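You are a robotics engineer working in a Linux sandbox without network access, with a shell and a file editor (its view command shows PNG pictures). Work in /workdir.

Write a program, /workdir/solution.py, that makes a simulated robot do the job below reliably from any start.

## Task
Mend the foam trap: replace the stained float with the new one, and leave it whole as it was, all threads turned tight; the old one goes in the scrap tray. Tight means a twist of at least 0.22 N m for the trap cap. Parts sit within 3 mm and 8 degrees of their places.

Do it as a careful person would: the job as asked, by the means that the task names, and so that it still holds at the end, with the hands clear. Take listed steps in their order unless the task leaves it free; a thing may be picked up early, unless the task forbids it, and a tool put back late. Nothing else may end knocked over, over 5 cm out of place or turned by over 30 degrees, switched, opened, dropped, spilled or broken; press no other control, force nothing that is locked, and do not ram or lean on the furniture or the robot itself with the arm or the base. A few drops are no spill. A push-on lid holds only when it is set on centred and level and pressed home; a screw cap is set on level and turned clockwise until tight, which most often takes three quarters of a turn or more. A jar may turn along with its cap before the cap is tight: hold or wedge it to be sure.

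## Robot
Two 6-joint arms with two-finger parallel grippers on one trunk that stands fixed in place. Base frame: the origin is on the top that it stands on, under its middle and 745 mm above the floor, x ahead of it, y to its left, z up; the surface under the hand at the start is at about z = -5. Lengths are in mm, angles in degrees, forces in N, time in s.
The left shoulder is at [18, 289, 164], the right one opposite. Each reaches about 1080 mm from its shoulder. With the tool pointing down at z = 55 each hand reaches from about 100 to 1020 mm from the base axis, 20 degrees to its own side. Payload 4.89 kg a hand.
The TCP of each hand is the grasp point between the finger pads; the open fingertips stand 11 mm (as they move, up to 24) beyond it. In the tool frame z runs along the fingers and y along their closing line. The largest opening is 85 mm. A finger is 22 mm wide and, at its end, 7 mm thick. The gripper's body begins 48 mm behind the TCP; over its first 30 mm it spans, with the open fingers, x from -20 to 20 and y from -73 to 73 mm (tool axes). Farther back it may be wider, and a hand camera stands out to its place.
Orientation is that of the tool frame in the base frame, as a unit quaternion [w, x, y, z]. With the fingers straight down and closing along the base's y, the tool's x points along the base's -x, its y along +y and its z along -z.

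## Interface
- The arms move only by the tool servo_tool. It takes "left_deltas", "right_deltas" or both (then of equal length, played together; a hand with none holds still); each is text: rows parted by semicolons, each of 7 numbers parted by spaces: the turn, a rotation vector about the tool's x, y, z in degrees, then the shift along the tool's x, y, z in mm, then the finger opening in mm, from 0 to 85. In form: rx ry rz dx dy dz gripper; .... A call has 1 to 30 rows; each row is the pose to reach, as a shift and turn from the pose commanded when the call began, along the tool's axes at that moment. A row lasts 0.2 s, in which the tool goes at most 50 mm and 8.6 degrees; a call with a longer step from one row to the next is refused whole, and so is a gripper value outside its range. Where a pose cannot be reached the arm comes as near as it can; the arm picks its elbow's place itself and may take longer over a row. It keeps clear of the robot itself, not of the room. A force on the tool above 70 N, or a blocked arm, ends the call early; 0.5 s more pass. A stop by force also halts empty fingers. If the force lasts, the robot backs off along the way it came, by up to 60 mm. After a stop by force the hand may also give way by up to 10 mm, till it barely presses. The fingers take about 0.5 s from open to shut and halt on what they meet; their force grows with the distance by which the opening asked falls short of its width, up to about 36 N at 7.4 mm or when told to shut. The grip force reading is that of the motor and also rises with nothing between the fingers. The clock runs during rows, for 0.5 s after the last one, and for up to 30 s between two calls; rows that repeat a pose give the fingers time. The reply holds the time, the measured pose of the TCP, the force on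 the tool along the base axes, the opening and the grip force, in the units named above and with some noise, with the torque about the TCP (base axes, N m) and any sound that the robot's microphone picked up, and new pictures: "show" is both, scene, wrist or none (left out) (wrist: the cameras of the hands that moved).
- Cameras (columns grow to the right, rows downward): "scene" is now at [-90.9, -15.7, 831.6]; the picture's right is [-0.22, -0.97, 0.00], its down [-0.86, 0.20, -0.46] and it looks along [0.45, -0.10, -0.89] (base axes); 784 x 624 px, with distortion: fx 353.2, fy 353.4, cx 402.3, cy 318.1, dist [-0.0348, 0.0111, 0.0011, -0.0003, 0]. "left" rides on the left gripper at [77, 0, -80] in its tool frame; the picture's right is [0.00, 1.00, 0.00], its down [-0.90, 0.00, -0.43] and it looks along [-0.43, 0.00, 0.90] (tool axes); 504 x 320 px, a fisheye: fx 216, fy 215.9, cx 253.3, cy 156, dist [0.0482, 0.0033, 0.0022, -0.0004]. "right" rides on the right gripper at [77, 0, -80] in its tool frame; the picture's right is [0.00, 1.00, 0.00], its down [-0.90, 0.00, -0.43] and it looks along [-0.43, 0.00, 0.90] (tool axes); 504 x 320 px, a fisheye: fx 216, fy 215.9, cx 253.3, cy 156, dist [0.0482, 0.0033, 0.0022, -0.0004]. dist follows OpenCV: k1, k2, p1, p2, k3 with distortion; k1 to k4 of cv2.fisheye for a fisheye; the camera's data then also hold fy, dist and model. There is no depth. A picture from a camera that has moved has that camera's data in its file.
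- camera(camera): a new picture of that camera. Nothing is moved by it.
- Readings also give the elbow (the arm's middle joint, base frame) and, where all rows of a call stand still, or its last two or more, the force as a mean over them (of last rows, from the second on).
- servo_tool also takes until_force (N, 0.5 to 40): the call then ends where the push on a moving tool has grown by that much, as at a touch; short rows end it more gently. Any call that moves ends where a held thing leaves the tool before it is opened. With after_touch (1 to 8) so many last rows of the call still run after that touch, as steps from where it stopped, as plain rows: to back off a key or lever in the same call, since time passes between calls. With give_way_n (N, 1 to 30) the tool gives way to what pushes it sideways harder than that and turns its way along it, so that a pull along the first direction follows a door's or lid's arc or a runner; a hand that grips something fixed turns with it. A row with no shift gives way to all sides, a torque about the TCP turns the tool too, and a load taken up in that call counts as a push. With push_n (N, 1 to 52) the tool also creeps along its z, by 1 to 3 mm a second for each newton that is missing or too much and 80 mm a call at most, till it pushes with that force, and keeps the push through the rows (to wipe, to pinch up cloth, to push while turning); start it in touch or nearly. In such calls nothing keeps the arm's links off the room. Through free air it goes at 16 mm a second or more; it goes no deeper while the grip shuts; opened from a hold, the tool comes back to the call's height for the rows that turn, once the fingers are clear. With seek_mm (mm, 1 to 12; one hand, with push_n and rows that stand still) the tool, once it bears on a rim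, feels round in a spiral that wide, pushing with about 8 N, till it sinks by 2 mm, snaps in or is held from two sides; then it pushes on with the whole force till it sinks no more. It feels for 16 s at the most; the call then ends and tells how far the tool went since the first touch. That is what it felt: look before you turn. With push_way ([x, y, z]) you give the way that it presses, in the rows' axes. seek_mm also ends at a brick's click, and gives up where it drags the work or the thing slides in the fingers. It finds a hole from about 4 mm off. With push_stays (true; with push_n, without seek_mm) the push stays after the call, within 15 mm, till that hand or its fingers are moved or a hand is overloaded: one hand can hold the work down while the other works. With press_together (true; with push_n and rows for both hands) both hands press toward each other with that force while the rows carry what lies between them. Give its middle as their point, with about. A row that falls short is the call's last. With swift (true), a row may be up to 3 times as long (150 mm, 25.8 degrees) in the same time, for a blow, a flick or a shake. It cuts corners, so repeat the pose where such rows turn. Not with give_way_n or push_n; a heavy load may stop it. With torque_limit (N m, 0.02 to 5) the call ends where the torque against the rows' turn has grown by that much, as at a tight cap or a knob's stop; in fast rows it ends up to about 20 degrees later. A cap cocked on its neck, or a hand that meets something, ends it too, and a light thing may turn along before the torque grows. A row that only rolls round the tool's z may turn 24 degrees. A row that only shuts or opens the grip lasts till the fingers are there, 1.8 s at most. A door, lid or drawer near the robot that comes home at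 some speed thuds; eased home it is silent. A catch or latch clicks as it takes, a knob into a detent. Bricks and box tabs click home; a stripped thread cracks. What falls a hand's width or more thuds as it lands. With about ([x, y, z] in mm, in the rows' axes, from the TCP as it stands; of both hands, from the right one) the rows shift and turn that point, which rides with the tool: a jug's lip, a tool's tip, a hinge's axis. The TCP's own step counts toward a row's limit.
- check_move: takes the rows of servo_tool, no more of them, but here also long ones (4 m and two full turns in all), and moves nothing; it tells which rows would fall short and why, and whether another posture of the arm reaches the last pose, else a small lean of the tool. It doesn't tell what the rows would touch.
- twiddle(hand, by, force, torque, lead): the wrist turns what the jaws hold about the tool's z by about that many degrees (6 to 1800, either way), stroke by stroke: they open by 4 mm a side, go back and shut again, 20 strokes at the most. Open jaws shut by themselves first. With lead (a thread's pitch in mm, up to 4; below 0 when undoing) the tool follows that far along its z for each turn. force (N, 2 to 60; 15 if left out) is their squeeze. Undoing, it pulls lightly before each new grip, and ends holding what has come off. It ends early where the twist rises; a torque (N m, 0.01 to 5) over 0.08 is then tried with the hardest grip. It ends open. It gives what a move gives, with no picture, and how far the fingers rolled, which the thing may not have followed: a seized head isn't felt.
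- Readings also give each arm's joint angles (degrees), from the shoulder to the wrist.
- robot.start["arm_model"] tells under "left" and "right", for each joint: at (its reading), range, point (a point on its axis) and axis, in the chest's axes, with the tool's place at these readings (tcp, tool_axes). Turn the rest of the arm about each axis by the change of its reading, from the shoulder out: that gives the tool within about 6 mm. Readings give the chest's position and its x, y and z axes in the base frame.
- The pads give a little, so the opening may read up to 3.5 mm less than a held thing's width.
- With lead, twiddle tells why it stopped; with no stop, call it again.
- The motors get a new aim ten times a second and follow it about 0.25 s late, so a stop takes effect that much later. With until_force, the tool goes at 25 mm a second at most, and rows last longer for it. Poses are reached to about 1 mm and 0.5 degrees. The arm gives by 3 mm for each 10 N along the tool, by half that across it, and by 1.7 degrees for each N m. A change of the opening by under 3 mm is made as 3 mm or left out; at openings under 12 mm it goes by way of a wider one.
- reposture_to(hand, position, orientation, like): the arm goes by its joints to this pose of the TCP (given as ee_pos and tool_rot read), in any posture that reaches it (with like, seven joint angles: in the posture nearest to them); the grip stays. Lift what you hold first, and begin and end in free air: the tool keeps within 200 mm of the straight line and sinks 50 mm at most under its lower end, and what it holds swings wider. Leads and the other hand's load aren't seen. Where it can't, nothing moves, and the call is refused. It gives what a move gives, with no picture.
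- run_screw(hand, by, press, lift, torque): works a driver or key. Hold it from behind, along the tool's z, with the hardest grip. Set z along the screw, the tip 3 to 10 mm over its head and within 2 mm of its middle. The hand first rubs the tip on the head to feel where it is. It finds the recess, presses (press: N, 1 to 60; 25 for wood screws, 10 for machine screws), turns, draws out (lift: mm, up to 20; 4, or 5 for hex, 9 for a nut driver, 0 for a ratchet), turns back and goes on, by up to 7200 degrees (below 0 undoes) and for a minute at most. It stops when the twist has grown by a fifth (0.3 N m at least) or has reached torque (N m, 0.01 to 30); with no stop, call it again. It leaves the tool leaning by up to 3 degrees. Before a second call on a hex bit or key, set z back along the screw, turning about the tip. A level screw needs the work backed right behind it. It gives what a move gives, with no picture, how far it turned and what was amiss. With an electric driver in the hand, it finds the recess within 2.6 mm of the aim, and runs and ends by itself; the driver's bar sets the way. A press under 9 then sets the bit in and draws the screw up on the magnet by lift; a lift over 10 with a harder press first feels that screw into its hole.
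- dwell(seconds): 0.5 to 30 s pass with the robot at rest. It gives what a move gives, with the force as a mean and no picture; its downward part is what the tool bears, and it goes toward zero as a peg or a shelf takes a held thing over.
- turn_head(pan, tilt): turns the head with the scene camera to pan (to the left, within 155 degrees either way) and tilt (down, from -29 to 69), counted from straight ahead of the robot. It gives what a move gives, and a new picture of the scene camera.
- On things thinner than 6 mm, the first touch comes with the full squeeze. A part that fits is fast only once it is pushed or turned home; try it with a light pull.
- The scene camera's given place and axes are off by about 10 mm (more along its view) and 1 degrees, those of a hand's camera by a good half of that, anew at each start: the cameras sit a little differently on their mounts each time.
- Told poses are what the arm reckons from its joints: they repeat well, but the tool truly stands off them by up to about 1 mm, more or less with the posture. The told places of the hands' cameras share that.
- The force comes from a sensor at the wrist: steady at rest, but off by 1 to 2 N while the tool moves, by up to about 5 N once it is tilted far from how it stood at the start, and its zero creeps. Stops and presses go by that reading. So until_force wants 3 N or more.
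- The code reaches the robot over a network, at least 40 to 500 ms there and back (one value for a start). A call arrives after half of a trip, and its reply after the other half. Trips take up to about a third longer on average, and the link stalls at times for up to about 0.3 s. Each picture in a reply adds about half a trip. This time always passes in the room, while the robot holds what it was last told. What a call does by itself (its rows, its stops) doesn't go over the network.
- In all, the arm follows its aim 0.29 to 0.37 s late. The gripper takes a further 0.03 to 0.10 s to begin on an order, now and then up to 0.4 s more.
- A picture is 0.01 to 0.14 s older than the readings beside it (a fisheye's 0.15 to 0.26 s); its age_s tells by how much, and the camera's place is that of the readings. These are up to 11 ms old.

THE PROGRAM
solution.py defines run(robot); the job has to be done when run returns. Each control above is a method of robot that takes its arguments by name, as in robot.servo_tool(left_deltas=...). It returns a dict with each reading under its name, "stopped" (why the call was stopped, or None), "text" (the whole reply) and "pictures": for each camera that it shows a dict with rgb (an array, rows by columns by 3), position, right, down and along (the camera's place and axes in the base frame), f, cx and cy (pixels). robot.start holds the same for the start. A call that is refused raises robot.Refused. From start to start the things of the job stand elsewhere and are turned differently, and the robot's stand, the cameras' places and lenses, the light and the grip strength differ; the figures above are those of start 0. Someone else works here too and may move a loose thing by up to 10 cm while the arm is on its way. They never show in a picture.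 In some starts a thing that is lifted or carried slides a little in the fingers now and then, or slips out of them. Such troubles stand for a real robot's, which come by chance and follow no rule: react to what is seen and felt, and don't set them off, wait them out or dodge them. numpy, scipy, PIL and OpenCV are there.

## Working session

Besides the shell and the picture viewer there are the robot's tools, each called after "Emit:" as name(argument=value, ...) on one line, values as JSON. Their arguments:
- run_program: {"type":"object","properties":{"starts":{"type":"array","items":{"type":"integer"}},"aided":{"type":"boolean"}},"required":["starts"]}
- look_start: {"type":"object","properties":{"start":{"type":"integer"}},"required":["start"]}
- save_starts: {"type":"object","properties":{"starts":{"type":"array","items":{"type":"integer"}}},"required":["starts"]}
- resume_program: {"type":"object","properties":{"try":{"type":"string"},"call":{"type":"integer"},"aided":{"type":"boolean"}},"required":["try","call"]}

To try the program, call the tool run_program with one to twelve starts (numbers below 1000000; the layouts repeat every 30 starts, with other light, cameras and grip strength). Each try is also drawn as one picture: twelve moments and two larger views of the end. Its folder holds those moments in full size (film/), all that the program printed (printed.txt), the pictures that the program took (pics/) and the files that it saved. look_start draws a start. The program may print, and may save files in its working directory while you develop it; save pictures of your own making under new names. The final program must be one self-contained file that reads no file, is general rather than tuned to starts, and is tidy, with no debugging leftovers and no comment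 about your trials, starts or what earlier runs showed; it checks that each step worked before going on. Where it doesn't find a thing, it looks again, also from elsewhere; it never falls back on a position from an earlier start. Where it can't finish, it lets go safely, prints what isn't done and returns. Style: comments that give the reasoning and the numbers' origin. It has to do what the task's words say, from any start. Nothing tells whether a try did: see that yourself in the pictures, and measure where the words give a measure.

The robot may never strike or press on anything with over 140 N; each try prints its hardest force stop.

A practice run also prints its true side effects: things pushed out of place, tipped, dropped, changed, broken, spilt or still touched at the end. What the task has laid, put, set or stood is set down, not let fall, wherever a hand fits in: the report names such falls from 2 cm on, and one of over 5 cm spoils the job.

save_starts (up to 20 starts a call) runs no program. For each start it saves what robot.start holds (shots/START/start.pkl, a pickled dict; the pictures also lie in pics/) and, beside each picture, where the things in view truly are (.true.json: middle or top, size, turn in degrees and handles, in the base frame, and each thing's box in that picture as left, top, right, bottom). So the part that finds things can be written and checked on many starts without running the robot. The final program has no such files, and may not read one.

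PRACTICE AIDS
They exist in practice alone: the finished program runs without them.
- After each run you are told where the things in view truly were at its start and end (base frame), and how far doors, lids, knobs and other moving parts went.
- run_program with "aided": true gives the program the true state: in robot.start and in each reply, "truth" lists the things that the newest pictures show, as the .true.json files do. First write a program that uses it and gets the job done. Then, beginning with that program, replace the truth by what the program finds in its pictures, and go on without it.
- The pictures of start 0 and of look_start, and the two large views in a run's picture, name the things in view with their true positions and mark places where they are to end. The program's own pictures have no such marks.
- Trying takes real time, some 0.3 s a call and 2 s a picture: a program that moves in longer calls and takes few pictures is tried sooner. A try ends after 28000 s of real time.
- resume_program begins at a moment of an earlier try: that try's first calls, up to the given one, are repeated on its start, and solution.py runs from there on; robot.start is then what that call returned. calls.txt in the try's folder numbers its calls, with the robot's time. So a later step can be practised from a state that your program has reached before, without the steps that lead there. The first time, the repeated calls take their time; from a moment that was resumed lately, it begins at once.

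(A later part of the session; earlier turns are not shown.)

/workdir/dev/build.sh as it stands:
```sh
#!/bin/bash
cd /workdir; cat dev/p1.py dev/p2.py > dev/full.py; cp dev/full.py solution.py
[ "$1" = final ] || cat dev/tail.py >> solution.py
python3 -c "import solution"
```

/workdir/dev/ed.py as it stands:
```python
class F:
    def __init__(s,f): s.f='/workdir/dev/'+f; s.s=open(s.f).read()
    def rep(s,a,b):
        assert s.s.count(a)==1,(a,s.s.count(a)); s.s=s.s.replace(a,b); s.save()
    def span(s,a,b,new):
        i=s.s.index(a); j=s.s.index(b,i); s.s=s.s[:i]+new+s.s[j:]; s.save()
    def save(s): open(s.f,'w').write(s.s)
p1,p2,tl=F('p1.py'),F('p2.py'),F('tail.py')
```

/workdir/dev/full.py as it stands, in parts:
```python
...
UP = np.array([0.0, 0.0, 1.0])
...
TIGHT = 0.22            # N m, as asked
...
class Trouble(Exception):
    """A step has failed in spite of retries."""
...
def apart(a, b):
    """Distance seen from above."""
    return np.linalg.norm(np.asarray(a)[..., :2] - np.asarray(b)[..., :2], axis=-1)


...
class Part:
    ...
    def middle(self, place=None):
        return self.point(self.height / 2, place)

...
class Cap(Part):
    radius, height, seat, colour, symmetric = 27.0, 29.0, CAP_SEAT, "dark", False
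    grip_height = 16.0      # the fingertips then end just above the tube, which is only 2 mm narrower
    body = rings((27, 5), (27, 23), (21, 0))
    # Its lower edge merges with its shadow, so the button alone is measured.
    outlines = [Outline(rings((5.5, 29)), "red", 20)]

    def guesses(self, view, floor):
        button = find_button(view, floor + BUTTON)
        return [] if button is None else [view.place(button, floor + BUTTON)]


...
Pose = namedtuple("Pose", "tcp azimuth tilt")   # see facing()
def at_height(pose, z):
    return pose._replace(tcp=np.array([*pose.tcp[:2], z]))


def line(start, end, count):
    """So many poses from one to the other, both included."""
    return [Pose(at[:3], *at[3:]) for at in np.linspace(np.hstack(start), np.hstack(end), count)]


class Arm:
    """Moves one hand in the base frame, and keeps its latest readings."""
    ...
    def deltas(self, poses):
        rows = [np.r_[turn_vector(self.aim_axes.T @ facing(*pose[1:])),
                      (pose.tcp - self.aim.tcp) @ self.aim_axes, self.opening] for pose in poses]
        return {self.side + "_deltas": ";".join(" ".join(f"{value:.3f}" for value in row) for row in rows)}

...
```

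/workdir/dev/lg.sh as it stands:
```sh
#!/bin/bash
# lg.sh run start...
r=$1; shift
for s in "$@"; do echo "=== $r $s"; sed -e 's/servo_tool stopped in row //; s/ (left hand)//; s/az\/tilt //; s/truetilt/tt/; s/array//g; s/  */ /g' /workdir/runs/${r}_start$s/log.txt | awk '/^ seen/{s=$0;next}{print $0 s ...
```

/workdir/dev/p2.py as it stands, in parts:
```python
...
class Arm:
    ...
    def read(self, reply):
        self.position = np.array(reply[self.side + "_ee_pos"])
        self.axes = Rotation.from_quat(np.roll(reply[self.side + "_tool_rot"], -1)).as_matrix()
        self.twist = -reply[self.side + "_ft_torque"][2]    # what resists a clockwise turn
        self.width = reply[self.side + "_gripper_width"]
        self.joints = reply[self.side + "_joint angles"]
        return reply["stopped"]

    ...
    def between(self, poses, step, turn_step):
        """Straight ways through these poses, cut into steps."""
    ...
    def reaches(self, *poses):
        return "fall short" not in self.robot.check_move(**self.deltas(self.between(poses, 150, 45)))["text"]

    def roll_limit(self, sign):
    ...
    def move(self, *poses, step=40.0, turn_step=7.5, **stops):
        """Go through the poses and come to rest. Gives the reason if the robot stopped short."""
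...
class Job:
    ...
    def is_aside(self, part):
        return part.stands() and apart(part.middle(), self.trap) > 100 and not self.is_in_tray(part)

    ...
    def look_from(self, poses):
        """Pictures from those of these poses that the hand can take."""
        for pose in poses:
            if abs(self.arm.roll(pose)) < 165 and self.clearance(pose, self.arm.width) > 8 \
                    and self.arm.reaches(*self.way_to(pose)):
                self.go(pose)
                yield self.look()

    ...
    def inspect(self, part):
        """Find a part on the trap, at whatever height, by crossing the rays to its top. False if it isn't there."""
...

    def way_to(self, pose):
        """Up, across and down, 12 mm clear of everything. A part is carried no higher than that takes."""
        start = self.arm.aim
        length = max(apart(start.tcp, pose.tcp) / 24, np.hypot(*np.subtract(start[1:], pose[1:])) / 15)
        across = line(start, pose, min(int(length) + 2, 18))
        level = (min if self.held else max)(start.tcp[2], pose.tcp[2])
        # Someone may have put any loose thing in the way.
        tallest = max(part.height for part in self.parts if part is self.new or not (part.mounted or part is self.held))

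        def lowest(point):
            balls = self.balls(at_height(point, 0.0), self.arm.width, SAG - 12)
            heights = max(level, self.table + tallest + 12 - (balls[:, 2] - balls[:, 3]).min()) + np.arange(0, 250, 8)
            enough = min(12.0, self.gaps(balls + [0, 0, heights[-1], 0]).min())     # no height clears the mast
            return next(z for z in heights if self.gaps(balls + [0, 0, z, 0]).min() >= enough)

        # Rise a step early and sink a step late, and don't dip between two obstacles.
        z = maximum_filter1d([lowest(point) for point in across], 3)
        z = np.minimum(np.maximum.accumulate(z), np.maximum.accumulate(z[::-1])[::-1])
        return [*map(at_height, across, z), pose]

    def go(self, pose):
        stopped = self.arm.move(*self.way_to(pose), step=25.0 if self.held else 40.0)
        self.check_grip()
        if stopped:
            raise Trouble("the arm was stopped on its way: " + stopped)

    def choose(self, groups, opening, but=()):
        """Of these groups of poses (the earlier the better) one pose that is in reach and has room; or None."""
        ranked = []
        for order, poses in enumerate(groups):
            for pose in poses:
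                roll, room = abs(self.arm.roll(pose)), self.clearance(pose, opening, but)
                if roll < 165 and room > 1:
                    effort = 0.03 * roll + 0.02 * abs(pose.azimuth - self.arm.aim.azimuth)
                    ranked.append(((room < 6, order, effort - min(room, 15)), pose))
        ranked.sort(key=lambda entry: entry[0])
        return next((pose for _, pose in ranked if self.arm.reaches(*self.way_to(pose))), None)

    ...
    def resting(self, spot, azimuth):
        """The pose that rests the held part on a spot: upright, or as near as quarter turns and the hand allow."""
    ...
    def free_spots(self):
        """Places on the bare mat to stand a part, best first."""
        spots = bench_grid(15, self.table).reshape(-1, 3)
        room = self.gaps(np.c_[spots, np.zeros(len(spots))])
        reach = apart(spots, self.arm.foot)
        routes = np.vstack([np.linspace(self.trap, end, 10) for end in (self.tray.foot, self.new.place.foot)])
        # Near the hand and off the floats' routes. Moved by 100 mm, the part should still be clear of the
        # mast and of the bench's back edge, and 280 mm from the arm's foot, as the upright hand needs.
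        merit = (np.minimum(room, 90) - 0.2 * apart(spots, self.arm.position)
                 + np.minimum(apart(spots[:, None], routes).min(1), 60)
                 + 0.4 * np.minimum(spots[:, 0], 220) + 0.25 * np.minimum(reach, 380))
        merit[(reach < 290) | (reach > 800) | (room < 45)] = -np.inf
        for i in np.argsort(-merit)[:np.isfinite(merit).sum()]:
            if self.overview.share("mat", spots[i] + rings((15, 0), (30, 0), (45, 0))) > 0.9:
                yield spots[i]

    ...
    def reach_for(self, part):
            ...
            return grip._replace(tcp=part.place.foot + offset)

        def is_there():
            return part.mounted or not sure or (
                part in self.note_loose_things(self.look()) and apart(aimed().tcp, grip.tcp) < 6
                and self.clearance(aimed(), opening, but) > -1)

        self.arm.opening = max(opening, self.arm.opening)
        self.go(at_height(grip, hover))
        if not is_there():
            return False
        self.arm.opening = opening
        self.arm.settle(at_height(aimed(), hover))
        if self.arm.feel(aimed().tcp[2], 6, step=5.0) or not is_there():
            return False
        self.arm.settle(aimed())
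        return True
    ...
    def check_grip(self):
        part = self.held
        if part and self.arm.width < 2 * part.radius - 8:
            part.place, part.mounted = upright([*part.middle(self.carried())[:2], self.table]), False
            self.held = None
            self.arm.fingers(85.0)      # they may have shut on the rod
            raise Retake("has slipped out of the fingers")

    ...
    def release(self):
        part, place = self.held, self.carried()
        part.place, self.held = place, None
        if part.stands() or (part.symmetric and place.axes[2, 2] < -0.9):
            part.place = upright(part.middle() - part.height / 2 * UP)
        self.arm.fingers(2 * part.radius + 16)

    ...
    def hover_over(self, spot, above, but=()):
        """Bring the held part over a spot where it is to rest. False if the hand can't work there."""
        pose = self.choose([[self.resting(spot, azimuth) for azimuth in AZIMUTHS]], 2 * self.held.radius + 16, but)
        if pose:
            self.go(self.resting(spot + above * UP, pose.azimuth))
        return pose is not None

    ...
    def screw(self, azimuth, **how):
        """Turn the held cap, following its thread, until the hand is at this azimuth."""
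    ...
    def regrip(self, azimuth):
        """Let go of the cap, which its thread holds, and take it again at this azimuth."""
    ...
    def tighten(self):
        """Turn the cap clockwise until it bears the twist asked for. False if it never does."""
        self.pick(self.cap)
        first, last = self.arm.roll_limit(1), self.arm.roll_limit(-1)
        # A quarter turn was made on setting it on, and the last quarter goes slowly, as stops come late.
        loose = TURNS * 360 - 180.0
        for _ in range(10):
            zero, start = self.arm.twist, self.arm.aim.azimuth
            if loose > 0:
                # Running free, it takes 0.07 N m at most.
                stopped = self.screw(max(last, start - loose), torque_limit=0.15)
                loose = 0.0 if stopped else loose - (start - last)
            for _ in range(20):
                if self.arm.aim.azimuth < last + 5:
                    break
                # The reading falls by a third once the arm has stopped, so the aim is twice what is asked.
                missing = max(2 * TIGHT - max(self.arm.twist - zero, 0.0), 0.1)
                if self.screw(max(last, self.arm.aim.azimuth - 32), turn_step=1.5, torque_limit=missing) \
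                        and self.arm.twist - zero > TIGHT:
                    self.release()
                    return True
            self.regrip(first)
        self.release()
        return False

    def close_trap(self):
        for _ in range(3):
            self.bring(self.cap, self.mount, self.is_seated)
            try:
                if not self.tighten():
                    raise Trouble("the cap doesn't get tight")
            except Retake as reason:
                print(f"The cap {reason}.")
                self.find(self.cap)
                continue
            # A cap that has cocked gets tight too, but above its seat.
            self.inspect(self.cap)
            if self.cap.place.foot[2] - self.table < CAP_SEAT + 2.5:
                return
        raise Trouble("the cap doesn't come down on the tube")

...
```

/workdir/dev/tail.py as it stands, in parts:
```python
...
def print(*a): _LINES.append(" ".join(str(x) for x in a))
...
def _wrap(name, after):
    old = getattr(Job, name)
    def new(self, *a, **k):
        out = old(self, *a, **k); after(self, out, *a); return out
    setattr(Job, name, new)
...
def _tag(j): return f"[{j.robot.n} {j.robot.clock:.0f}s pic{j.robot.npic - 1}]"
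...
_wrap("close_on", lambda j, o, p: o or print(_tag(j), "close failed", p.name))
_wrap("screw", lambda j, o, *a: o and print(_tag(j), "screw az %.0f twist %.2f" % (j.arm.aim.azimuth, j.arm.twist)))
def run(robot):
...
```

```bash
cd /workdir && python3 - <<'E'
exec(open('/workdir/dev/ed.py').read())
p2.rep('''self.twist = -reply[self.side + "_ft_torque"][2]    # what''','''self.twist = reply[self.side + "_ft_torque"][2]     # what''')
p2.span("            for _ in range(20):\n                if self.arm.aim.azimuth < last + 5","    def close_trap",'''            if self.turn_home(last, zero):
                self.release()
                return
            self.regrip(first)
        raise Trouble("the cap doesn't get tight")

    def turn_home(self, last, zero):
        """Turn slowly, as far as the azimuth `last`. True once the cap, at rest, bears more than is asked."""
        wanted = zero + TIGHT + 0.1     # the reading's noise is 0.03 N m
        for _ in range(20):
            if self.arm.aim.azimuth < last + 5:
                break
            # One call at a time, since each counts the twist from its own beginning.
            missing = max(wanted - max(self.arm.twist, zero), 0.1)
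            if self.screw(max(last, self.arm.aim.azimuth - 32), turn_step=1.5, torque_limit=missing):
                # A stop lets the arm spring back. Half a degree winds it up again by 0.3 N m at most.
                for _ in range(10):
                    self.screw(self.arm.aim.azimuth - 0.5)
                    if self.arm.twist > wanted:
                        return True
        return False

''')
p2.rep('''until it bears the twist asked for. False if it never does."""''','''until it bears the twist asked for."""''')
p2.rep('''                if not self.tighten():
                    raise Trouble("the cap doesn't get tight")
''','''                self.tighten()
''')
p1.rep("grip_height = 16.0      # the","grip_height = 17.5      # the")
tl.rep('''_wrap("screw", lambda j, o, *a: o and print(''','''_wrap("turn_home", lambda j, o, *a: o and print(_tag(j), "TIGHT az %.1f twist %.2f" % (j.arm.aim.azimuth, j.arm.twist)))
_wrap("screw", lambda j, o, *a: o and print(''')
tl.rep('"screw az %.0f','"screw az %.1f')
E
dev/build.sh
cat > dev/sm.sh <<'E'
#!/bin/bash
# sm.sh run : only the unusual lines
for d in $(ls -d /workdir/runs/$1_start* | sort -V); do /workdir/dev/lg.sh $1 ${d##*start} | grep -v "slid 0.0.*w [0-9.]* ERR\|slid 0.0.*w [0-9.]* *$\|found [a-z ]* M \|land True over -\?[01]\.\|inspect.*True M\|survey\|the torque grew\|^The trap is whole" | awk '/found/{if(!p)next} {p=($0!~/found|===/)} {print}' | cut -c1-170; done
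E
chmod +x dev/sm.sh
```

```text
(no output)
```

Emit:
run_program(starts=[1,3,4,6,7,8,10,11,12,13,14,15], aided=true)

```text
start 1: the program ran to its end; ended at 567 s after 262 calls; force stops 0; side effects: none; picture: runs/018_start1/film.png
truly, at the start (base frame, mm): new float middle [104.0, 90.0, 13.0], turned 140.0 degrees; sight tube middle [234.0, 43.0, 81.0], turned -96.0 degrees; trap cap middle [234.0, 43.0, 136.0], turned -96.0 degrees; stained float middle [234.0, 43.0, 62.0], turned -96.0 degrees; scrap tray top [228.0, -123.0, 0.0], turned -97.0 degrees; leaflet middle [480.0, 101.0, 129.0], turned -103.0 degrees
truly, at the end (base frame, mm): new float middle [233.0, 43.0, 62.0], turned 140.0 degrees; sight tube middle [234.0, 43.0, 81.0], turned -80.0 degrees; trap cap middle [234.0, 43.0, 136.0], turned 155.0 degrees; stained float middle [225.0, -122.0, 17.0], turned -93.0 degrees; scrap tray top [228.0, -123.0, 0.0], turned -97.0 degrees; leaflet middle [480.0, 101.0, 129.0], turned -103.0 degrees; scrap tray middle [228.0, -123.0, 7.0], turned -97.0 degrees
The trap is whole and tight with the new float in it; the stained one is in the tray.

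start 3: the program ran to its end; ended at 607 s after 275 calls; force stops 0; side effects: none; picture: runs/018_start3/film.png
truly, at the start (base frame, mm): new float middle [355.0, 5.0, 9.0], turned -48.0 degrees; sight tube middle [258.0, -25.0, 78.0], turned -92.0 degrees; trap cap middle [258.0, -25.0, 132.0], turned -92.0 degrees; stained float middle [258.0, -25.0, 58.0], turned -92.0 degrees; scrap tray top [272.0, -210.0, -3.0], turned -127.0 degrees; leaflet middle [553.0, -16.0, 126.0], turned -106.0 degrees; beer line spares box middle [650.0, -510.0, 38.0], turned -85.0 degrees
truly, at the end (base frame, mm): new float middle [258.0, -26.0, 58.0], turned -78.0 degrees; sight tube middle [258.0, -26.0, 78.0], turned -93.0 degrees; trap cap middle [258.0, -25.0, 132.0], turned 157.0 degrees; stained float middle [270.0, -212.0, 13.0], turned -76.0 degrees; scrap tray top [272.0, -210.0, -3.0], turned -127.0 degrees; scrap tray middle [272.0, -210.0, 4.0], turned -127.0 degrees; leaflet middle [553.0, -16.0, 126.0], turned -106.0 degrees
The trap is whole and tight with the new float in it; the stained one is in the tray.

start 4: the program ran to its end; ended at 429 s after 276 calls; force stops 0; side effects: none; picture: runs/018_start4/film.png
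truly, at the start (base frame, mm): new float middle [320.0, 106.0, 7.0], turned 71.0 degrees; sight tube middle [220.0, 92.0, 76.0], turned -88.0 degrees; trap cap middle [220.0, 92.0, 130.0], turned -88.0 degrees; stained float middle [220.0, 92.0, 56.0], turned -88.0 degrees; scrap tray top [281.0, -117.0, -5.0], turned -63.0 degrees; leaflet middle [488.0, -26.0, 123.0], turned -91.0 degrees; scrap tray middle [281.0, -117.0, 2.0], turned -63.0 degrees
truly, at the end (base frame, mm): new float middle [320.0, 106.0, 7.0], turned 71.0 degrees; sight tube middle [300.0, 41.0, 36.0], turned -116.0 degrees; trap cap middle [406.0, 280.0, 5.0], turned -164.0 degrees; stained float middle [220.0, 92.0, 56.0], turned -88.0 degrees; scrap tray top [281.0, -117.0, -5.0], turned -63.0 degrees; leaflet middle [488.0, -26.0, 123.0], turned -91.0 degrees; scrap tray middle [281.0, -117.0, 2.0], turned -63.0 degrees
Stopped: the tube doesn't come to its place. Not done: taking the tube off; scrapping the stained float; putting the new float on the rod; putting the tube back; screwing the cap on tight.

start 6: the program ran to its end; ended at 517 s after 259 calls; force stops 0; side effects: none; picture: runs/018_start6/film.png
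truly, at the start (base frame, mm): new float middle [288.0, 117.0, 8.0], turned 90.0 degrees; sight tube middle [198.0, 0.0, 76.0], turned -92.0 degrees; trap cap middle [198.0, 0.0, 131.0], turned -92.0 degrees; stained float middle [198.0, 0.0, 57.0], turned -92.0 degrees; scrap tray top [131.0, -174.0, -5.0], turned -80.0 degrees; leaflet middle [526.0, 9.0, 124.0], turned -106.0 degrees; beer line spares box middle [595.0, -481.0, 36.0], turned -85.0 degrees
truly, at the end (base frame, mm): new float middle [199.0, 0.0, 57.0], turned 60.0 degrees; sight tube middle [199.0, -1.0, 76.0], turned -92.0 degrees; trap cap middle [198.0, 0.0, 131.0], turned -170.0 degrees; stained float middle [128.0, -172.0, 12.0], turned -91.0 degrees; scrap tray top [131.0, -174.0, -5.0], turned -80.0 degrees; scrap tray middle [131.0, -174.0, 2.0], turned -80.0 degrees; leaflet middle [526.0, 9.0, 124.0], turned -106.0 degrees
The trap is whole and tight with the new float in it; the stained one is in the tray.

start 7: the program ran to its end; ended at 518 s after 263 calls; force stops 0; side effects: none; picture: runs/018_start7/film.png
truly, at the start (base frame, mm): new float middle [368.0, 185.0, 14.0], turned 122.0 degrees; sight tube middle [211.0, 94.0, 83.0], turned -86.0 degrees; trap cap middle [211.0, 94.0, 137.0], turned -86.0 degrees; stained float middle [211.0, 94.0, 63.0], turned -86.0 degrees; scrap tray top [273.0, -123.0, 2.0], turned -78.0 degrees; leaflet middle [513.0, 187.0, 130.0], turned -84.0 degrees
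truly, at the end (base frame, mm): new float middle [211.0, 95.0, 63.0], turned 136.0 degrees; sight tube middle [211.0, 95.0, 83.0], turned -79.0 degrees; trap cap middle [211.0, 94.0, 137.0], turned 177.0 degrees; stained float middle [269.0, -122.0, 18.0], turned -86.0 degrees; scrap tray top [273.0, -123.0, 2.0], turned -78.0 degrees; scrap tray middle [273.0, -123.0, 9.0], turned -78.0 degrees; leaflet middle [513.0, 187.0, 130.0], turned -84.0 degrees
The trap is whole and tight with the new float in it; the stained one is in the tray.

start 8: the program ran to its end; ended at 603 s after 284 calls; force stops 0; side effects: none; picture: runs/018_start8/film.png
truly, at the start (base frame, mm): new float middle [109.0, -91.0, 10.0], turned -93.0 degrees; sight tube middle [262.0, 42.0, 79.0], turned -92.0 degrees; trap cap middle [262.0, 42.0, 133.0], turned -92.0 degrees; stained float middle [262.0, 42.0, 59.0], turned -92.0 degrees; scrap tray top [364.0, -100.0, -2.0], turned -99.0 degrees; leaflet middle [597.0, 82.0, 127.0], turned -80.0 degrees; beer line spares box middle [657.0, -441.0, 39.0], turned -85.0 degrees
truly, at the end (base frame, mm): new float middle [262.0, 42.0, 59.0], turned -93.0 degrees; sight tube middle [261.0, 41.0, 79.0], turned -96.0 degrees; trap cap middle [262.0, 42.0, 133.0], turned 161.0 degrees; stained float middle [361.0, -98.0, 14.0], turned -92.0 degrees; scrap tray top [364.0, -100.0, -2.0], turned -99.0 degrees; scrap tray middle [364.0, -100.0, 5.0], turned -99.0 degrees; leaflet middle [597.0, 82.0, 127.0], turned -80.0 degrees
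The trap is whole and tight with the new float in it; the stained one is in the tray.

start 10: the program ran to its end; ended at 538 s after 280 calls; force stops 0; side effects: none; picture: runs/018_start10/film.png
truly, at the start (base frame, mm): new float middle [323.0, 220.0, 13.0], turned -12.0 degrees; sight tube middle [283.0, -30.0, 82.0], turned -93.0 degrees; trap cap middle [283.0, -30.0, 136.0], turned -93.0 degrees; stained float middle [283.0, -30.0, 62.0], turned -93.0 degrees; scrap tray top [348.0, -198.0, 1.0], turned -63.0 degrees; leaflet middle [573.0, -134.0, 129.0], turned -87.0 degrees; scrap tray middle [348.0, -198.0, 8.0], turned -63.0 degrees; beer line spares box middle [670.0, -519.0, 42.0], turned -86.0 degrees
truly, at the end (base frame, mm): new float middle [282.0, -30.0, 62.0], turned -13.0 degrees; sight tube middle [283.0, -30.0, 82.0], turned -93.0 degrees; trap cap middle [283.0, -30.0, 136.0], turned -113.0 degrees; stained float middle [349.0, -198.0, 17.0], turned -77.0 degrees; scrap tray top [348.0, -198.0, 1.0], turned -63.0 degrees; scrap tray middle [348.0, -198.0, 8.0], turned -63.0 degrees; leaflet middle [573.0, -134.0, 129.0], turned -87.0 degrees
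The trap is whole and tight with the new float in it; the stained one is in the tray.

start 11: the program ran to its end; ended at 525 s after 274 calls; force stops 0; side effects: none; picture: runs/018_start11/film.png
truly, at the start (base frame, mm): new float middle [137.0, 129.0, 12.0], turned 145.0 degrees; sight tube middle [222.0, -56.0, 81.0], turned -94.0 degrees; trap cap middle [222.0, -56.0, 135.0], turned -94.0 degrees; stained float middle [222.0, -56.0, 61.0], turned -94.0 degrees; scrap tray top [180.0, -295.0, 0.0], turned -117.0 degrees; leaflet middle [524.0, -34.0, 128.0], turned -76.0 degrees; beer line spares box middle [598.0, -553.0, 41.0], turned -87.0 degrees
truly, at the end (base frame, mm): new float middle [221.0, -56.0, 61.0], turned 145.0 degrees; sight tube middle [221.0, -57.0, 81.0], turned -114.0 degrees; trap cap middle [222.0, -56.0, 135.0], turned -176.0 degrees; stained float middle [174.0, -296.0, 16.0], turned -16.0 degrees; scrap tray top [180.0, -295.0, 0.0], turned -117.0 degrees; leaflet middle [524.0, -34.0, 128.0], turned -76.0 degrees; scrap tray middle [180.0, -295.0, 7.0], turned -117.0 degrees
The trap is whole and tight with the new float in it; the stained one is in the tray.

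start 12: the program ran to its end; ended at 526 s after 290 calls; force stops 0; side effects: none; picture: runs/018_start12/film.png
truly, at the start (base frame, mm): new float middle [181.0, 0.0, 12.0], turned 34.0 degrees; sight tube middle [259.0, 14.0, 80.0], turned -91.0 degrees; trap cap middle [259.0, 14.0, 135.0], turned -91.0 degrees; stained float middle [259.0, 14.0, 61.0], turned -91.0 degrees; scrap tray top [272.0, -178.0, -1.0], turned -80.0 degrees; leaflet middle [565.0, 65.0, 128.0], turned -80.0 degrees; beer line spares box middle [657.0, -465.0, 40.0], turned -84.0 degrees
truly, at the end (base frame, mm): new float middle [259.0, 15.0, 61.0], turned 64.0 degrees; sight tube middle [258.0, 14.0, 80.0], turned -106.0 degrees; trap cap middle [259.0, 14.0, 135.0], turned -159.0 degrees; stained float middle [268.0, -177.0, 16.0], turned -91.0 degrees; scrap tray top [272.0, -178.0, -1.0], turned -80.0 degrees; scrap tray middle [272.0, -178.0, 6.0], turned -80.0 degrees; leaflet middle [565.0, 65.0, 128.0], turned -80.0 degrees
The trap is whole and tight with the new float in it; the stained one is in the tray.

start 13: the program ran to its end; ended at 608 s after 267 calls; force stops 0; side effects: none; picture: runs/018_start13/film.png
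truly, at the start (base frame, mm): new float middle [387.0, -80.0, 14.0], turned 29.0 degrees; sight tube middle [284.0, 20.0, 83.0], turned -88.0 degrees; trap cap middle [284.0, 20.0, 137.0], turned -88.0 degrees; stained float middle [284.0, 20.0, 63.0], turned -88.0 degrees; scrap tray top [357.0, -195.0, 2.0], turned -101.0 degrees; leaflet middle [616.0, -44.0, 130.0], turned -101.0 degrees; beer line spares box middle [708.0, -438.0, 43.0], turned -81.0 degrees
truly, at the end (base frame, mm): new float middle [283.0, 20.0, 63.0], turned 29.0 degrees; sight tube middle [284.0, 19.0, 83.0], turned -88.0 degrees; trap cap middle [284.0, 20.0, 137.0], turned 147.0 degrees; stained float middle [357.0, -195.0, 18.0], turned -88.0 degrees; scrap tray top [357.0, -195.0, 2.0], turned -101.0 degrees; scrap tray middle [357.0, -195.0, 9.0], turned -101.0 degrees; leaflet middle [616.0, -44.0, 130.0], turned -101.0 degrees
The trap is whole and tight with the new float in it; the stained one is in the tray.

start 14: the program ran to its end; ended at 299 s after 185 calls; force stops 0; side effects: none; picture: runs/018_start14/film.png
truly, at the start (base frame, mm): new float middle [130.0, 158.0, 7.0], turned -111.0 degrees; sight tube middle [150.0, 17.0, 76.0], turned -84.0 degrees; trap cap middle [150.0, 17.0, 130.0], turned -84.0 degrees; stained float middle [150.0, 17.0, 56.0], turned -84.0 degrees; scrap tray top [165.0, -133.0, -5.0], turned -83.0 degrees; leaflet middle [457.0, 215.0, 123.0], turned -66.0 degrees
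truly, at the end (base frame, mm): new float middle [315.0, -111.0, 7.0], turned -36.0 degrees; sight tube middle [240.0, 114.0, 36.0], turned -70.0 degrees; trap cap middle [285.0, 9.0, 5.0], turned 170.0 degrees; stained float middle [161.0, -132.0, 11.0], turned -89.0 degrees; scrap tray top [165.0, -133.0, -5.0], turned -83.0 degrees; scrap tray middle [165.0, -133.0, 2.0], turned -83.0 degrees; leaflet middle [457.0, 215.0, 123.0], turned -66.0 degrees
Stopped: the hand can't get at the trap. Not done: putting the new float on the rod; putting the tube back; screwing the cap on tight.

start 15: the program ran to its end; ended at 435 s after 254 calls; force stops 0; side effects: none; picture: runs/018_start15/film.png
truly, at the start (base frame, mm): new float middle [241.0, -83.0, 8.0], turned 135.0 degrees; sight tube middle [178.0, 74.0, 77.0], turned -95.0 degrees; trap cap middle [178.0, 74.0, 131.0], turned -95.0 degrees; stained float middle [178.0, 74.0, 57.0], turned -95.0 degrees; scrap tray top [118.0, -176.0, -4.0], turned -119.0 degrees; beer line spares box middle [545.0, -430.0, 37.0], turned -88.0 degrees; leaflet middle [428.0, 83.0, 124.0], turned -87.0 degrees
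truly, at the end (base frame, mm): new float middle [241.0, -83.0, 8.0], turned 135.0 degrees; sight tube middle [178.0, 74.0, 77.0], turned -95.0 degrees; trap cap middle [271.0, 40.0, 6.0], turned -128.0 degrees; stained float middle [178.0, 74.0, 57.0], turned -95.0 degrees; scrap tray top [118.0, -176.0, -4.0], turned -119.0 degrees; leaflet middle [428.0, 83.0, 124.0], turned -87.0 degrees; scrap tray middle [118.0, -176.0, 3.0], turned -119.0 degrees
Stopped: the cap doesn't come to its place. Not done: taking the cap off; taking the tube off; scrapping the stained float; putting the new float on the rod; putting the tube back; screwing the cap on tight.
```

```bash
cd /workdir; dev/sm.sh 018 | grep -v "screw az"; dev/lg.sh 018 14 | tail -6
```

```text
=== 018 1
[254 555s pic37] TIGHT az 99.5 twist 0.44
=== 018 3
[267 595s pic38] TIGHT az 98.9 twist 0.43
=== 018 4
Stopped: the tube doesn't come to its place. Not done: taking the tube off; scrapping the stained float; putting the new float on the rod; putting the tube back; screwing
=== 018 6
[251 507s pic37] TIGHT az 84.0 twist 0.35
=== 018 7
[79 165s pic11] hold cap slid 5.5 az [165. -0.1] mid_t [ 0.2 0. 18.6] h 55.6 w 52.1 ERR [ 0.1 0.3 -0.1] tt 0
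[85 177s pic12] found cap [329.5 25.4 14.5] ERR [-0.5 0.4 0.1] tt 0
[176 330s pic29] hold tube slid 2.2 az [135. -0.1] mid_t [ 0.5 -0.4 33.7] h 164.9 w 51.6 ERR [ 0. -1.4 -2.3] tt 1
[181 346s pic30] hold tube slid 6.0 az [135. -0.1] mid_t [ 0.6 -0.4 39.7] h 38.6 w 51.6 ERR [ 0.6 -1.1 -1.6] tt 0
[255 508s pic38] TIGHT az 100.9 twist 0.32
=== 018 8
[86 189s pic11] hold cap slid 4.6 az [165. -0.3] mid_t [ 0.5 0. 17.8] h 56.0 w 51.9 ERR [ 0.1 -0.4 -0.7] tt 0
[92 202s pic12] found cap [374.9 114.2 14.5] ERR [-0.1 -0.8 0.3] tt 0
[180 372s pic28] reach failed tube
[183 376s pic29] found tube [ 213.4 -161.3 45. ] ERR [-0.6 -0.3 -0.2] tt 0
[276 591s pic41] TIGHT az 100.4 twist 0.48
=== 018 10
[199 372s pic34] reach failed cap
[202 374s pic35] found cap [370.9 -12.6 14.5] ERR [-1.1 0.4 0.1] tt 0
[272 528s pic41] TIGHT az 80.5 twist 0.35
=== 018 11
[266 516s pic37] TIGHT az 78.6 twist 0.42
=== 018 12
[282 517s pic40] TIGHT az 93.5 twist 0.47
=== 018 13
[259 595s pic37] TIGHT az 100.9 twist 0.42
=== 018 14
Stopped: the hand can't get at the trap. Not done: putting the new float on the rod; putting the tube back; screwing the cap on tight.
=== 018 15
Stopped: the cap doesn't come to its place. Not done: taking the cap off; taking the tube off; scrapping the stained float; putting the new float on the rod; putting the 
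[136 248s pic16] land True over 0.7
[140 253s pic17] found stained float [ 162.2 -131.3 20. ] ERR [ 1.2 0.7 -0.1] tt 0
[160 277s pic20] hold new float slid 0.0 az [15. 40.] mid_t [-3.3 0.1 14.8] h 27.0 w 33.7 ERR [-0.8 1.1 -0.5] tt 1
Stopped: the hand can't get at the trap. Not done: putting the new float on the rod; putting the tube back; screwing the cap on tight.
[181 287s pic21] hold new float slid 0.0 az [90. 39.8] mid_t [-3.3 0.1 14.8] h 61.5 w 33.7 ERR [ 0.6 -0. -0. ] tt 1
[183 295s pic21] land True over 0.2
```

```bash
cd /workdir && grep survey runs/018_start14/log.txt; cat > dev/exp2.py <<'E'

def run(robot):
    np.set_printoptions(suppress=True, precision=0, linewidth=200)
    arm=Arm(robot,'left'); arm.opening=0.0; arm.aim=Pose(arm.position,15.,40.)
    print(arm.joints, arm.position)
    for z in (100,140,200):
        print(z,robot.check_move(**arm.deltas([at_height(arm.aim,z)]))['text'][:300])
    for az in (45,105,135):
        print(az,robot.check_move(**arm.deltas(line(at_height(arm.aim,140),Pose(np.array([150,17,190.]),az,40.),9)))['text'][:500])
E
cat dev/full.py dev/exp2.py > solution.py
```

```text
[27 37s pic7] survey trap [150.1  17.2  -9.1] mount [-3.3 -2.3  4.  -1.  -0.1 -0.5] tray [ 165.8 -134.4   -9.1] new [130.2 157.2  -9.1] leaflet [370.  172.   -9.1] ERR [0.1 0.2 0.4]
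```

Emit:
resume_program(try="018_start14", call=160)

```text
start 14: the program ran to its end; ended at 277 s after 6 calls; force stops 0; side effects: trap float is still touched; picture: runs/019_start14/film.png
truly, at the start (base frame, mm): new float middle [130.0, 158.0, 7.0], turned -111.0 degrees; sight tube middle [150.0, 17.0, 76.0], turned -84.0 degrees; trap cap middle [150.0, 17.0, 130.0], turned -84.0 degrees; stained float middle [150.0, 17.0, 56.0], turned -84.0 degrees; scrap tray top [165.0, -133.0, -5.0], turned -83.0 degrees; leaflet middle [457.0, 215.0, 123.0], turned -66.0 degrees
truly, at the end (base frame, mm): new float middle [131.0, 158.0, 35.0], turned -111.0 degrees; sight tube middle [240.0, 114.0, 36.0], turned -70.0 degrees; trap cap middle [285.0, 9.0, 5.0], turned 170.0 degrees; stained float middle [161.0, -132.0, 11.0], turned -89.0 degrees; scrap tray top [165.0, -133.0, -5.0], turned -83.0 degrees; scrap tray middle [165.0, -133.0, 2.0], turned -83.0 degrees; leaflet middle [457.0, 215.0, 123.0], turned -66.0 degrees
[80.8, 0.5, 0.0, 151.6, 146.7, 129.7, -82.1] [124. 157.  48.]
100 every row is in reach
140 every row is in reach
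200 every row is in reach
45 left hand would fall short: row 4, 5, 6, 7, 8, 9 (row 4: the arm would meet the robot's body; short by 13.0 mm and 3.0 degrees; another posture of the arm reaches the last pose)
105 left hand would fall short: row 3, 4, 5, 6, 7, 8, 9 (row 3: the arm would meet the robot's body; short by 11.0 mm and 6.0 degrees; another posture of the arm reaches the last pose)
135 left hand would fall short: row 3, 4, 5, 6, 7, 8, 9 (row 3: the arm would meet the robot's body; short by 15.0 mm and 12.0 degrees; another posture of the arm reaches the last pose)
```

```bash
cd /workdir && python3 - <<'E'
exec(open('/workdir/dev/ed.py').read())
p2.rep('''        return "fall short" not in self.robot.check_move(**self.deltas(self.between(poses, 150, 45)))["text"]
''','''        some = poses[::-(len(poses) // 15 + 1)][::-1]   # to stay within a call's 30 rows
        return "fall short" not in self.robot.check_move(**self.deltas(self.between(some, 200, 60)))["text"]
''')
p2.span("    def way_to(self, pose):","        level = (min if",'''    def way_through(self, *poses):
        """Up, across and down, 12 mm clear of everything. A part is carried no higher than that takes."""
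        start, pose = self.arm.aim, poses[-1]
        across = [start] + self.arm.between([at_height(point, start.tcp[2]) for point in poses], 24, 14.5)
''')
p2.span("    def go(self, pose):","        self.check_grip()\n        if stopped:",'''    def way_to(self, pose):
        """A way that the arm can go, or None: straight, or else round by the open space ahead of the mast."""
        ahead = [end._replace(tcp=np.maximum(end.tcp, [340, -np.inf, -np.inf])) for end in (self.arm.aim, pose)]
        ways = (self.way_through(*via, pose) for via in ([], ahead))
        return next((way for way in ways if self.arm.reaches(*way)), None)

    def go(self, way):
        if way is None:
            raise Trouble("the arm has no way to go")
        stopped = self.arm.move(*way, step=25.0 if self.held else 40.0)
''')
p2.rep('''                    and self.arm.reaches(*self.way_to(pose)):
                self.go(pose)''','''                    and (way := self.way_to(pose)):
                self.go(way)''')
p2.rep("if self.arm.reaches(*self.way_to(pose))), None)","if self.way_to(pose)), None)")
p2.rep("self.go(at_height(grip, hover))","self.go(self.way_to(at_height(grip, hover)))")
p2.rep("self.go(self.resting(spot + above * UP, pose.azimuth))","self.go(self.way_to(self.resting(spot + above * UP, pose.azimuth)))")
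p2.rep("apart(part.middle(), self.trap) > 100 and","apart(part.middle(), self.trap) > 90 and")
p2.rep("merit = (np.minimum(room, 90) - 0.2 *","merit = (2 * np.minimum(room, 90) - 0.2 *")
p2.rep("| (room < 45)]","| (room < 45) | (apart(spots, self.trap) < 115)]")
E
dev/build.sh
```

```text
(no output)
```

Emit:
run_program(starts=[4,14,15,16,17,18,19,20,21,22,23,24], aided=true)

```text
start 4: the program ran to its end; ended at 531 s after 290 calls; force stops 0; side effects: none; picture: runs/020_start4/film.png
truly, at the start (base frame, mm): new float middle [320.0, 106.0, 7.0], turned 71.0 degrees; sight tube middle [220.0, 92.0, 76.0], turned -88.0 degrees; trap cap middle [220.0, 92.0, 130.0], turned -88.0 degrees; stained float middle [220.0, 92.0, 56.0], turned -88.0 degrees; scrap tray top [281.0, -117.0, -5.0], turned -63.0 degrees; leaflet middle [488.0, -26.0, 123.0], turned -91.0 degrees; scrap tray middle [281.0, -117.0, 2.0], turned -63.0 degrees
truly, at the end (base frame, mm): new float middle [221.0, 92.0, 56.0], turned 71.0 degrees; sight tube middle [221.0, 91.0, 76.0], turned -103.0 degrees; trap cap middle [220.0, 92.0, 130.0], turned 161.0 degrees; stained float middle [280.0, -114.0, 11.0], turned -133.0 degrees; scrap tray top [281.0, -117.0, -5.0], turned -63.0 degrees; leaflet middle [488.0, -26.0, 123.0], turned -91.0 degrees; scrap tray middle [281.0, -117.0, 2.0], turned -63.0 degrees
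The trap is whole and tight with the new float in it; the stained one is in the tray.

start 14: the program ran to its end; ended at 510 s after 292 calls; force stops 0; side effects: none; picture: runs/020_start14/film.png
truly, at the start (base frame, mm): new float middle [130.0, 158.0, 7.0], turned -111.0 degrees; sight tube middle [150.0, 17.0, 76.0], turned -84.0 degrees; trap cap middle [150.0, 17.0, 130.0], turned -84.0 degrees; stained float middle [150.0, 17.0, 56.0], turned -84.0 degrees; scrap tray top [165.0, -133.0, -5.0], turned -83.0 degrees; leaflet middle [457.0, 215.0, 123.0], turned -66.0 degrees
truly, at the end (base frame, mm): new float middle [149.0, 16.0, 56.0], turned -112.0 degrees; sight tube middle [150.0, 17.0, 76.0], turned -95.0 degrees; trap cap middle [150.0, 17.0, 130.0], turned 155.0 degrees; stained float middle [161.0, -131.0, 11.0], turned -86.0 degrees; scrap tray top [165.0, -133.0, -5.0], turned -83.0 degrees; scrap tray middle [165.0, -133.0, 2.0], turned -83.0 degrees; leaflet middle [457.0, 215.0, 123.0], turned -66.0 degrees
The tube has slipped out of the fingers.
The trap is whole and tight with the new float in it; the stained one is in the tray.

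start 15: the program ran to its end; ended at 559 s after 280 calls; force stops 0; side effects: none; picture: runs/020_start15/film.png
truly, at the start (base frame, mm): new float middle [241.0, -83.0, 8.0], turned 135.0 degrees; sight tube middle [178.0, 74.0, 77.0], turned -95.0 degrees; trap cap middle [178.0, 74.0, 131.0], turned -95.0 degrees; stained float middle [178.0, 74.0, 57.0], turned -95.0 degrees; scrap tray top [118.0, -176.0, -4.0], turned -119.0 degrees; beer line spares box middle [545.0, -430.0, 37.0], turned -88.0 degrees; leaflet middle [428.0, 83.0, 124.0], turned -87.0 degrees
truly, at the end (base frame, mm): new float middle [178.0, 74.0, 57.0], turned 135.0 degrees; sight tube middle [178.0, 73.0, 77.0], turned -95.0 degrees; trap cap middle [178.0, 74.0, 131.0], turned 140.0 degrees; stained float middle [116.0, -175.0, 12.0], turned -95.0 degrees; scrap tray top [118.0, -176.0, -4.0], turned -119.0 degrees; leaflet middle [428.0, 83.0, 124.0], turned -87.0 degrees; scrap tray middle [118.0, -176.0, 3.0], turned -119.0 degrees
The trap is whole and tight with the new float in it; the stained one is in the tray.

start 16: the program ran to its end; ended at 598 s after 297 calls; force stops 0; side effects: none; picture: runs/020_start16/film.png
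truly, at the start (base frame, mm): new float middle [114.0, 84.0, 11.0], turned 30.0 degrees; sight tube middle [205.0, -19.0, 79.0], turned -96.0 degrees; trap cap middle [205.0, -19.0, 134.0], turned -96.0 degrees; stained float middle [205.0, -19.0, 60.0], turned -96.0 degrees; scrap tray top [190.0, -202.0, -2.0], turned -114.0 degrees; leaflet middle [451.0, -153.0, 127.0], turned -84.0 degrees; beer line spares box middle [568.0, -527.0, 39.0], turned -89.0 degrees
truly, at the end (base frame, mm): new float middle [206.0, -19.0, 60.0], turned 30.0 degrees; sight tube middle [205.0, -20.0, 79.0], turned -96.0 degrees; trap cap middle [205.0, -19.0, 134.0], turned 167.0 degrees; stained float middle [187.0, -198.0, 15.0], turned -96.0 degrees; scrap tray top [190.0, -202.0, -2.0], turned -114.0 degrees; scrap tray middle [190.0, -202.0, 5.0], turned -114.0 degrees; leaflet middle [451.0, -153.0, 127.0], turned -84.0 degrees
The trap is whole and tight with the new float in it; the stained one is in the tray.

start 17: the program ran to its end; ended at 599 s after 305 calls; force stops 0; side effects: none; picture: runs/020_start17/film.png
truly, at the start (base frame, mm): new float middle [279.0, 182.0, 15.0], turned -113.0 degrees; sight tube middle [250.0, -56.0, 83.0], turned -96.0 degrees; trap cap middle [250.0, -56.0, 138.0], turned -96.0 degrees; stained float middle [250.0, -56.0, 64.0], turned -96.0 degrees; scrap tray top [117.0, -228.0, 2.0], turned -65.0 degrees; leaflet middle [480.0, -205.0, 131.0], turned -95.0 degrees; beer line spares box middle [606.0, -568.0, 43.0], turned -89.0 degrees
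truly, at the end (base frame, mm): new float middle [250.0, -56.0, 64.0], turned -114.0 degrees; sight tube middle [251.0, -57.0, 83.0], turned -81.0 degrees; trap cap middle [250.0, -56.0, 138.0], turned 139.0 degrees; stained float middle [114.0, -226.0, 19.0], turned -81.0 degrees; scrap tray top [117.0, -228.0, 2.0], turned -65.0 degrees; leaflet middle [480.0, -205.0, 131.0], turned -95.0 degrees; scrap tray middle [117.0, -228.0, 9.0], turned -65.0 degrees
The trap is whole and tight with the new float in it; the stained one is in the tray.

start 18: the program ran to its end; ended at 569 s after 297 calls; force stops 0; side effects: none; picture: runs/020_start18/film.png
truly, at the start (base frame, mm): new float middle [302.0, 88.0, 9.0], turned 147.0 degrees; sight tube middle [186.0, 127.0, 78.0], turned -86.0 degrees; trap cap middle [186.0, 127.0, 132.0], turned -86.0 degrees; stained float middle [186.0, 127.0, 58.0], turned -86.0 degrees; scrap tray top [238.0, -112.0, -3.0], turned -101.0 degrees; leaflet middle [457.0, 124.0, 125.0], turned -88.0 degrees
truly, at the end (base frame, mm): new float middle [186.0, 126.0, 58.0], turned 148.0 degrees; sight tube middle [186.0, 126.0, 78.0], turned -101.0 degrees; trap cap middle [186.0, 127.0, 132.0], turned 161.0 degrees; stained float middle [236.0, -110.0, 13.0], turned -87.0 degrees; scrap tray top [238.0, -112.0, -3.0], turned -101.0 degrees; leaflet middle [457.0, 124.0, 125.0], turned -88.0 degrees; scrap tray middle [238.0, -112.0, 4.0], turned -101.0 degrees
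The trap is whole and tight with the new float in it; the stained one is in the tray.

start 19: the program ran to its end; ended at 584 s after 300 calls; force stops 0; side effects: none; picture: runs/020_start19/film.png
truly, at the start (base frame, mm): new float middle [332.0, 256.0, 10.0], turned -39.0 degrees; sight tube middle [262.0, 150.0, 78.0], turned -85.0 degrees; trap cap middle [262.0, 150.0, 133.0], turned -85.0 degrees; stained float middle [262.0, 150.0, 59.0], turned -85.0 degrees; scrap tray top [191.0, -47.0, -3.0], turned -111.0 degrees; leaflet middle [504.0, 271.0, 126.0], turned -88.0 degrees; scrap tray middle [191.0, -47.0, 4.0], turned -111.0 degrees
truly, at the end (base frame, mm): new float middle [262.0, 149.0, 59.0], turned -39.0 degrees; sight tube middle [262.0, 150.0, 78.0], turned -86.0 degrees; trap cap middle [262.0, 150.0, 133.0], turned 151.0 degrees; stained float middle [189.0, -46.0, 14.0], turned -85.0 degrees; scrap tray top [191.0, -47.0, -3.0], turned -111.0 degrees; leaflet middle [504.0, 271.0, 126.0], turned -88.0 degrees; scrap tray middle [191.0, -47.0, 4.0], turned -111.0 degrees
The trap is whole and tight with the new float in it; the stained one is in the tray.

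start 20: the program ran to its end; ended at 580 s after 281 calls; force stops 0; side effects: none; picture: runs/020_start20/film.png
truly, at the start (base frame, mm): new float middle [250.0, 74.0, 10.0], turned -132.0 degrees; sight tube middle [179.0, 29.0, 79.0], turned -88.0 degrees; trap cap middle [179.0, 29.0, 133.0], turned -88.0 degrees; stained float middle [179.0, 29.0, 59.0], turned -88.0 degrees; scrap tray top [140.0, -165.0, -2.0], turned -108.0 degrees; beer line spares box middle [606.0, -425.0, 39.0], turned -81.0 degrees; leaflet middle [453.0, -41.0, 126.0], turned -83.0 degrees
truly, at the end (base frame, mm): new float middle [178.0, 29.0, 59.0], turned 167.0 degrees; sight tube middle [179.0, 29.0, 79.0], turned -102.0 degrees; trap cap middle [179.0, 29.0, 133.0], turned 164.0 degrees; stained float middle [137.0, -163.0, 14.0], turned -78.0 degrees; scrap tray top [140.0, -165.0, -2.0], turned -108.0 degrees; leaflet middle [453.0, -41.0, 126.0], turned -83.0 degrees; scrap tray middle [140.0, -165.0, 5.0], turned -108.0 degrees
The trap is whole and tight with the new float in it; the stained one is in the tray.

start 21: the program ran to its end; ended at 534 s after 269 calls; force stops 0; side effects: none; picture: runs/020_start21/film.png
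truly, at the start (base frame, mm): new float middle [251.0, 166.0, 13.0], turned 20.0 degrees; sight tube middle [232.0, 32.0, 81.0], turned -92.0 degrees; trap cap middle [232.0, 32.0, 136.0], turned -92.0 degrees; stained float middle [232.0, 32.0, 62.0], turned -92.0 degrees; scrap tray top [243.0, -227.0, 0.0], turned -71.0 degrees; leaflet middle [481.0, -35.0, 129.0], turned -84.0 degrees; beer line spares box middle [622.0, -455.0, 41.0], turned -85.0 degrees
truly, at the end (base frame, mm): new float middle [232.0, 32.0, 62.0], turned 18.0 degrees; sight tube middle [233.0, 31.0, 81.0], turned -92.0 degrees; trap cap middle [232.0, 32.0, 136.0], turned -176.0 degrees; stained float middle [239.0, -227.0, 17.0], turned -107.0 degrees; scrap tray top [243.0, -227.0, 0.0], turned -71.0 degrees; leaflet middle [481.0, -35.0, 129.0], turned -84.0 degrees; scrap tray middle [243.0, -227.0, 7.0], turned -71.0 degrees
The cap has slipped out of the fingers.
The trap is whole and tight with the new float in it; the stained one is in the tray.

start 22: the program ran to its end; ended at 519 s after 302 calls; force stops 0; side effects: none; picture: runs/020_start22/film.png
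truly, at the start (base frame, mm): new float middle [204.0, 224.0, 10.0], turned -103.0 degrees; sight tube middle [254.0, 50.0, 79.0], turned -84.0 degrees; trap cap middle [254.0, 50.0, 133.0], turned -84.0 degrees; stained float middle [254.0, 50.0, 59.0], turned -84.0 degrees; scrap tray top [280.0, -178.0, -2.0], turned -75.0 degrees; leaflet middle [507.0, 82.0, 126.0], turned -98.0 degrees; beer line spares box middle [714.0, -371.0, 39.0], turned -77.0 degrees
truly, at the end (base frame, mm): new float middle [253.0, 51.0, 59.0], turned -104.0 degrees; sight tube middle [253.0, 50.0, 79.0], turned -83.0 degrees; trap cap middle [254.0, 50.0, 133.0], turned 167.0 degrees; stained float middle [278.0, -177.0, 14.0], turned -83.0 degrees; scrap tray top [280.0, -178.0, -2.0], turned -75.0 degrees; leaflet middle [507.0, 82.0, 126.0], turned -98.0 degrees; scrap tray middle [280.0, -178.0, 5.0], turned -75.0 degrees
The trap is whole and tight with the new float in it; the stained one is in the tray.

start 23: the program ran to its end; ended at 613 s after 324 calls; force stops 0; side effects: none; picture: runs/020_start23/film.png
truly, at the start (base frame, mm): new float middle [156.0, 93.0, 14.0], turned 128.0 degrees; sight tube middle [240.0, 66.0, 83.0], turned -88.0 degrees; trap cap middle [240.0, 66.0, 137.0], turned -88.0 degrees; stained float middle [240.0, 66.0, 63.0], turned -88.0 degrees; scrap tray top [209.0, -176.0, 2.0], turned -77.0 degrees; leaflet middle [545.0, 138.0, 130.0], turned -71.0 degrees; beer line spares box middle [662.0, -393.0, 43.0], turned -81.0 degrees
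truly, at the end (base frame, mm): new float middle [240.0, 67.0, 63.0], turned -127.0 degrees; sight tube middle [240.0, 65.0, 83.0], turned -103.0 degrees; trap cap middle [240.0, 66.0, 137.0], turned 173.0 degrees; stained float middle [208.0, -176.0, 18.0], turned -88.0 degrees; scrap tray top [209.0, -176.0, 2.0], turned -77.0 degrees; leaflet middle [545.0, 138.0, 130.0], turned -71.0 degrees; scrap tray middle [209.0, -176.0, 9.0], turned -77.0 degrees
The trap is whole and tight with the new float in it; the stained one is in the tray.

start 24: the program ran to its end; ended at 545 s after 279 calls; force stops 0; side effects: none; picture: runs/020_start24/film.png
truly, at the start (base frame, mm): new float middle [263.0, 234.0, 10.0], turned 103.0 degrees; sight tube middle [232.0, 57.0, 78.0], turned -86.0 degrees; trap cap middle [232.0, 57.0, 133.0], turned -86.0 degrees; stained float middle [232.0, 57.0, 59.0], turned -86.0 degrees; scrap tray top [178.0, -158.0, -3.0], turned -107.0 degrees; leaflet middle [489.0, 11.0, 126.0], turned -107.0 degrees
truly, at the end (base frame, mm): new float middle [232.0, 58.0, 59.0], turned 104.0 degrees; sight tube middle [232.0, 58.0, 78.0], turned -80.0 degrees; trap cap middle [232.0, 57.0, 133.0], turned 163.0 degrees; stained float middle [177.0, -156.0, 14.0], turned -87.0 degrees; scrap tray top [178.0, -158.0, -3.0], turned -107.0 degrees; leaflet middle [489.0, 11.0, 126.0], turned -107.0 degrees; scrap tray middle [178.0, -158.0, 4.0], turned -107.0 degrees
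The trap is whole and tight with the new float in it; the stained one is in the tray.
```

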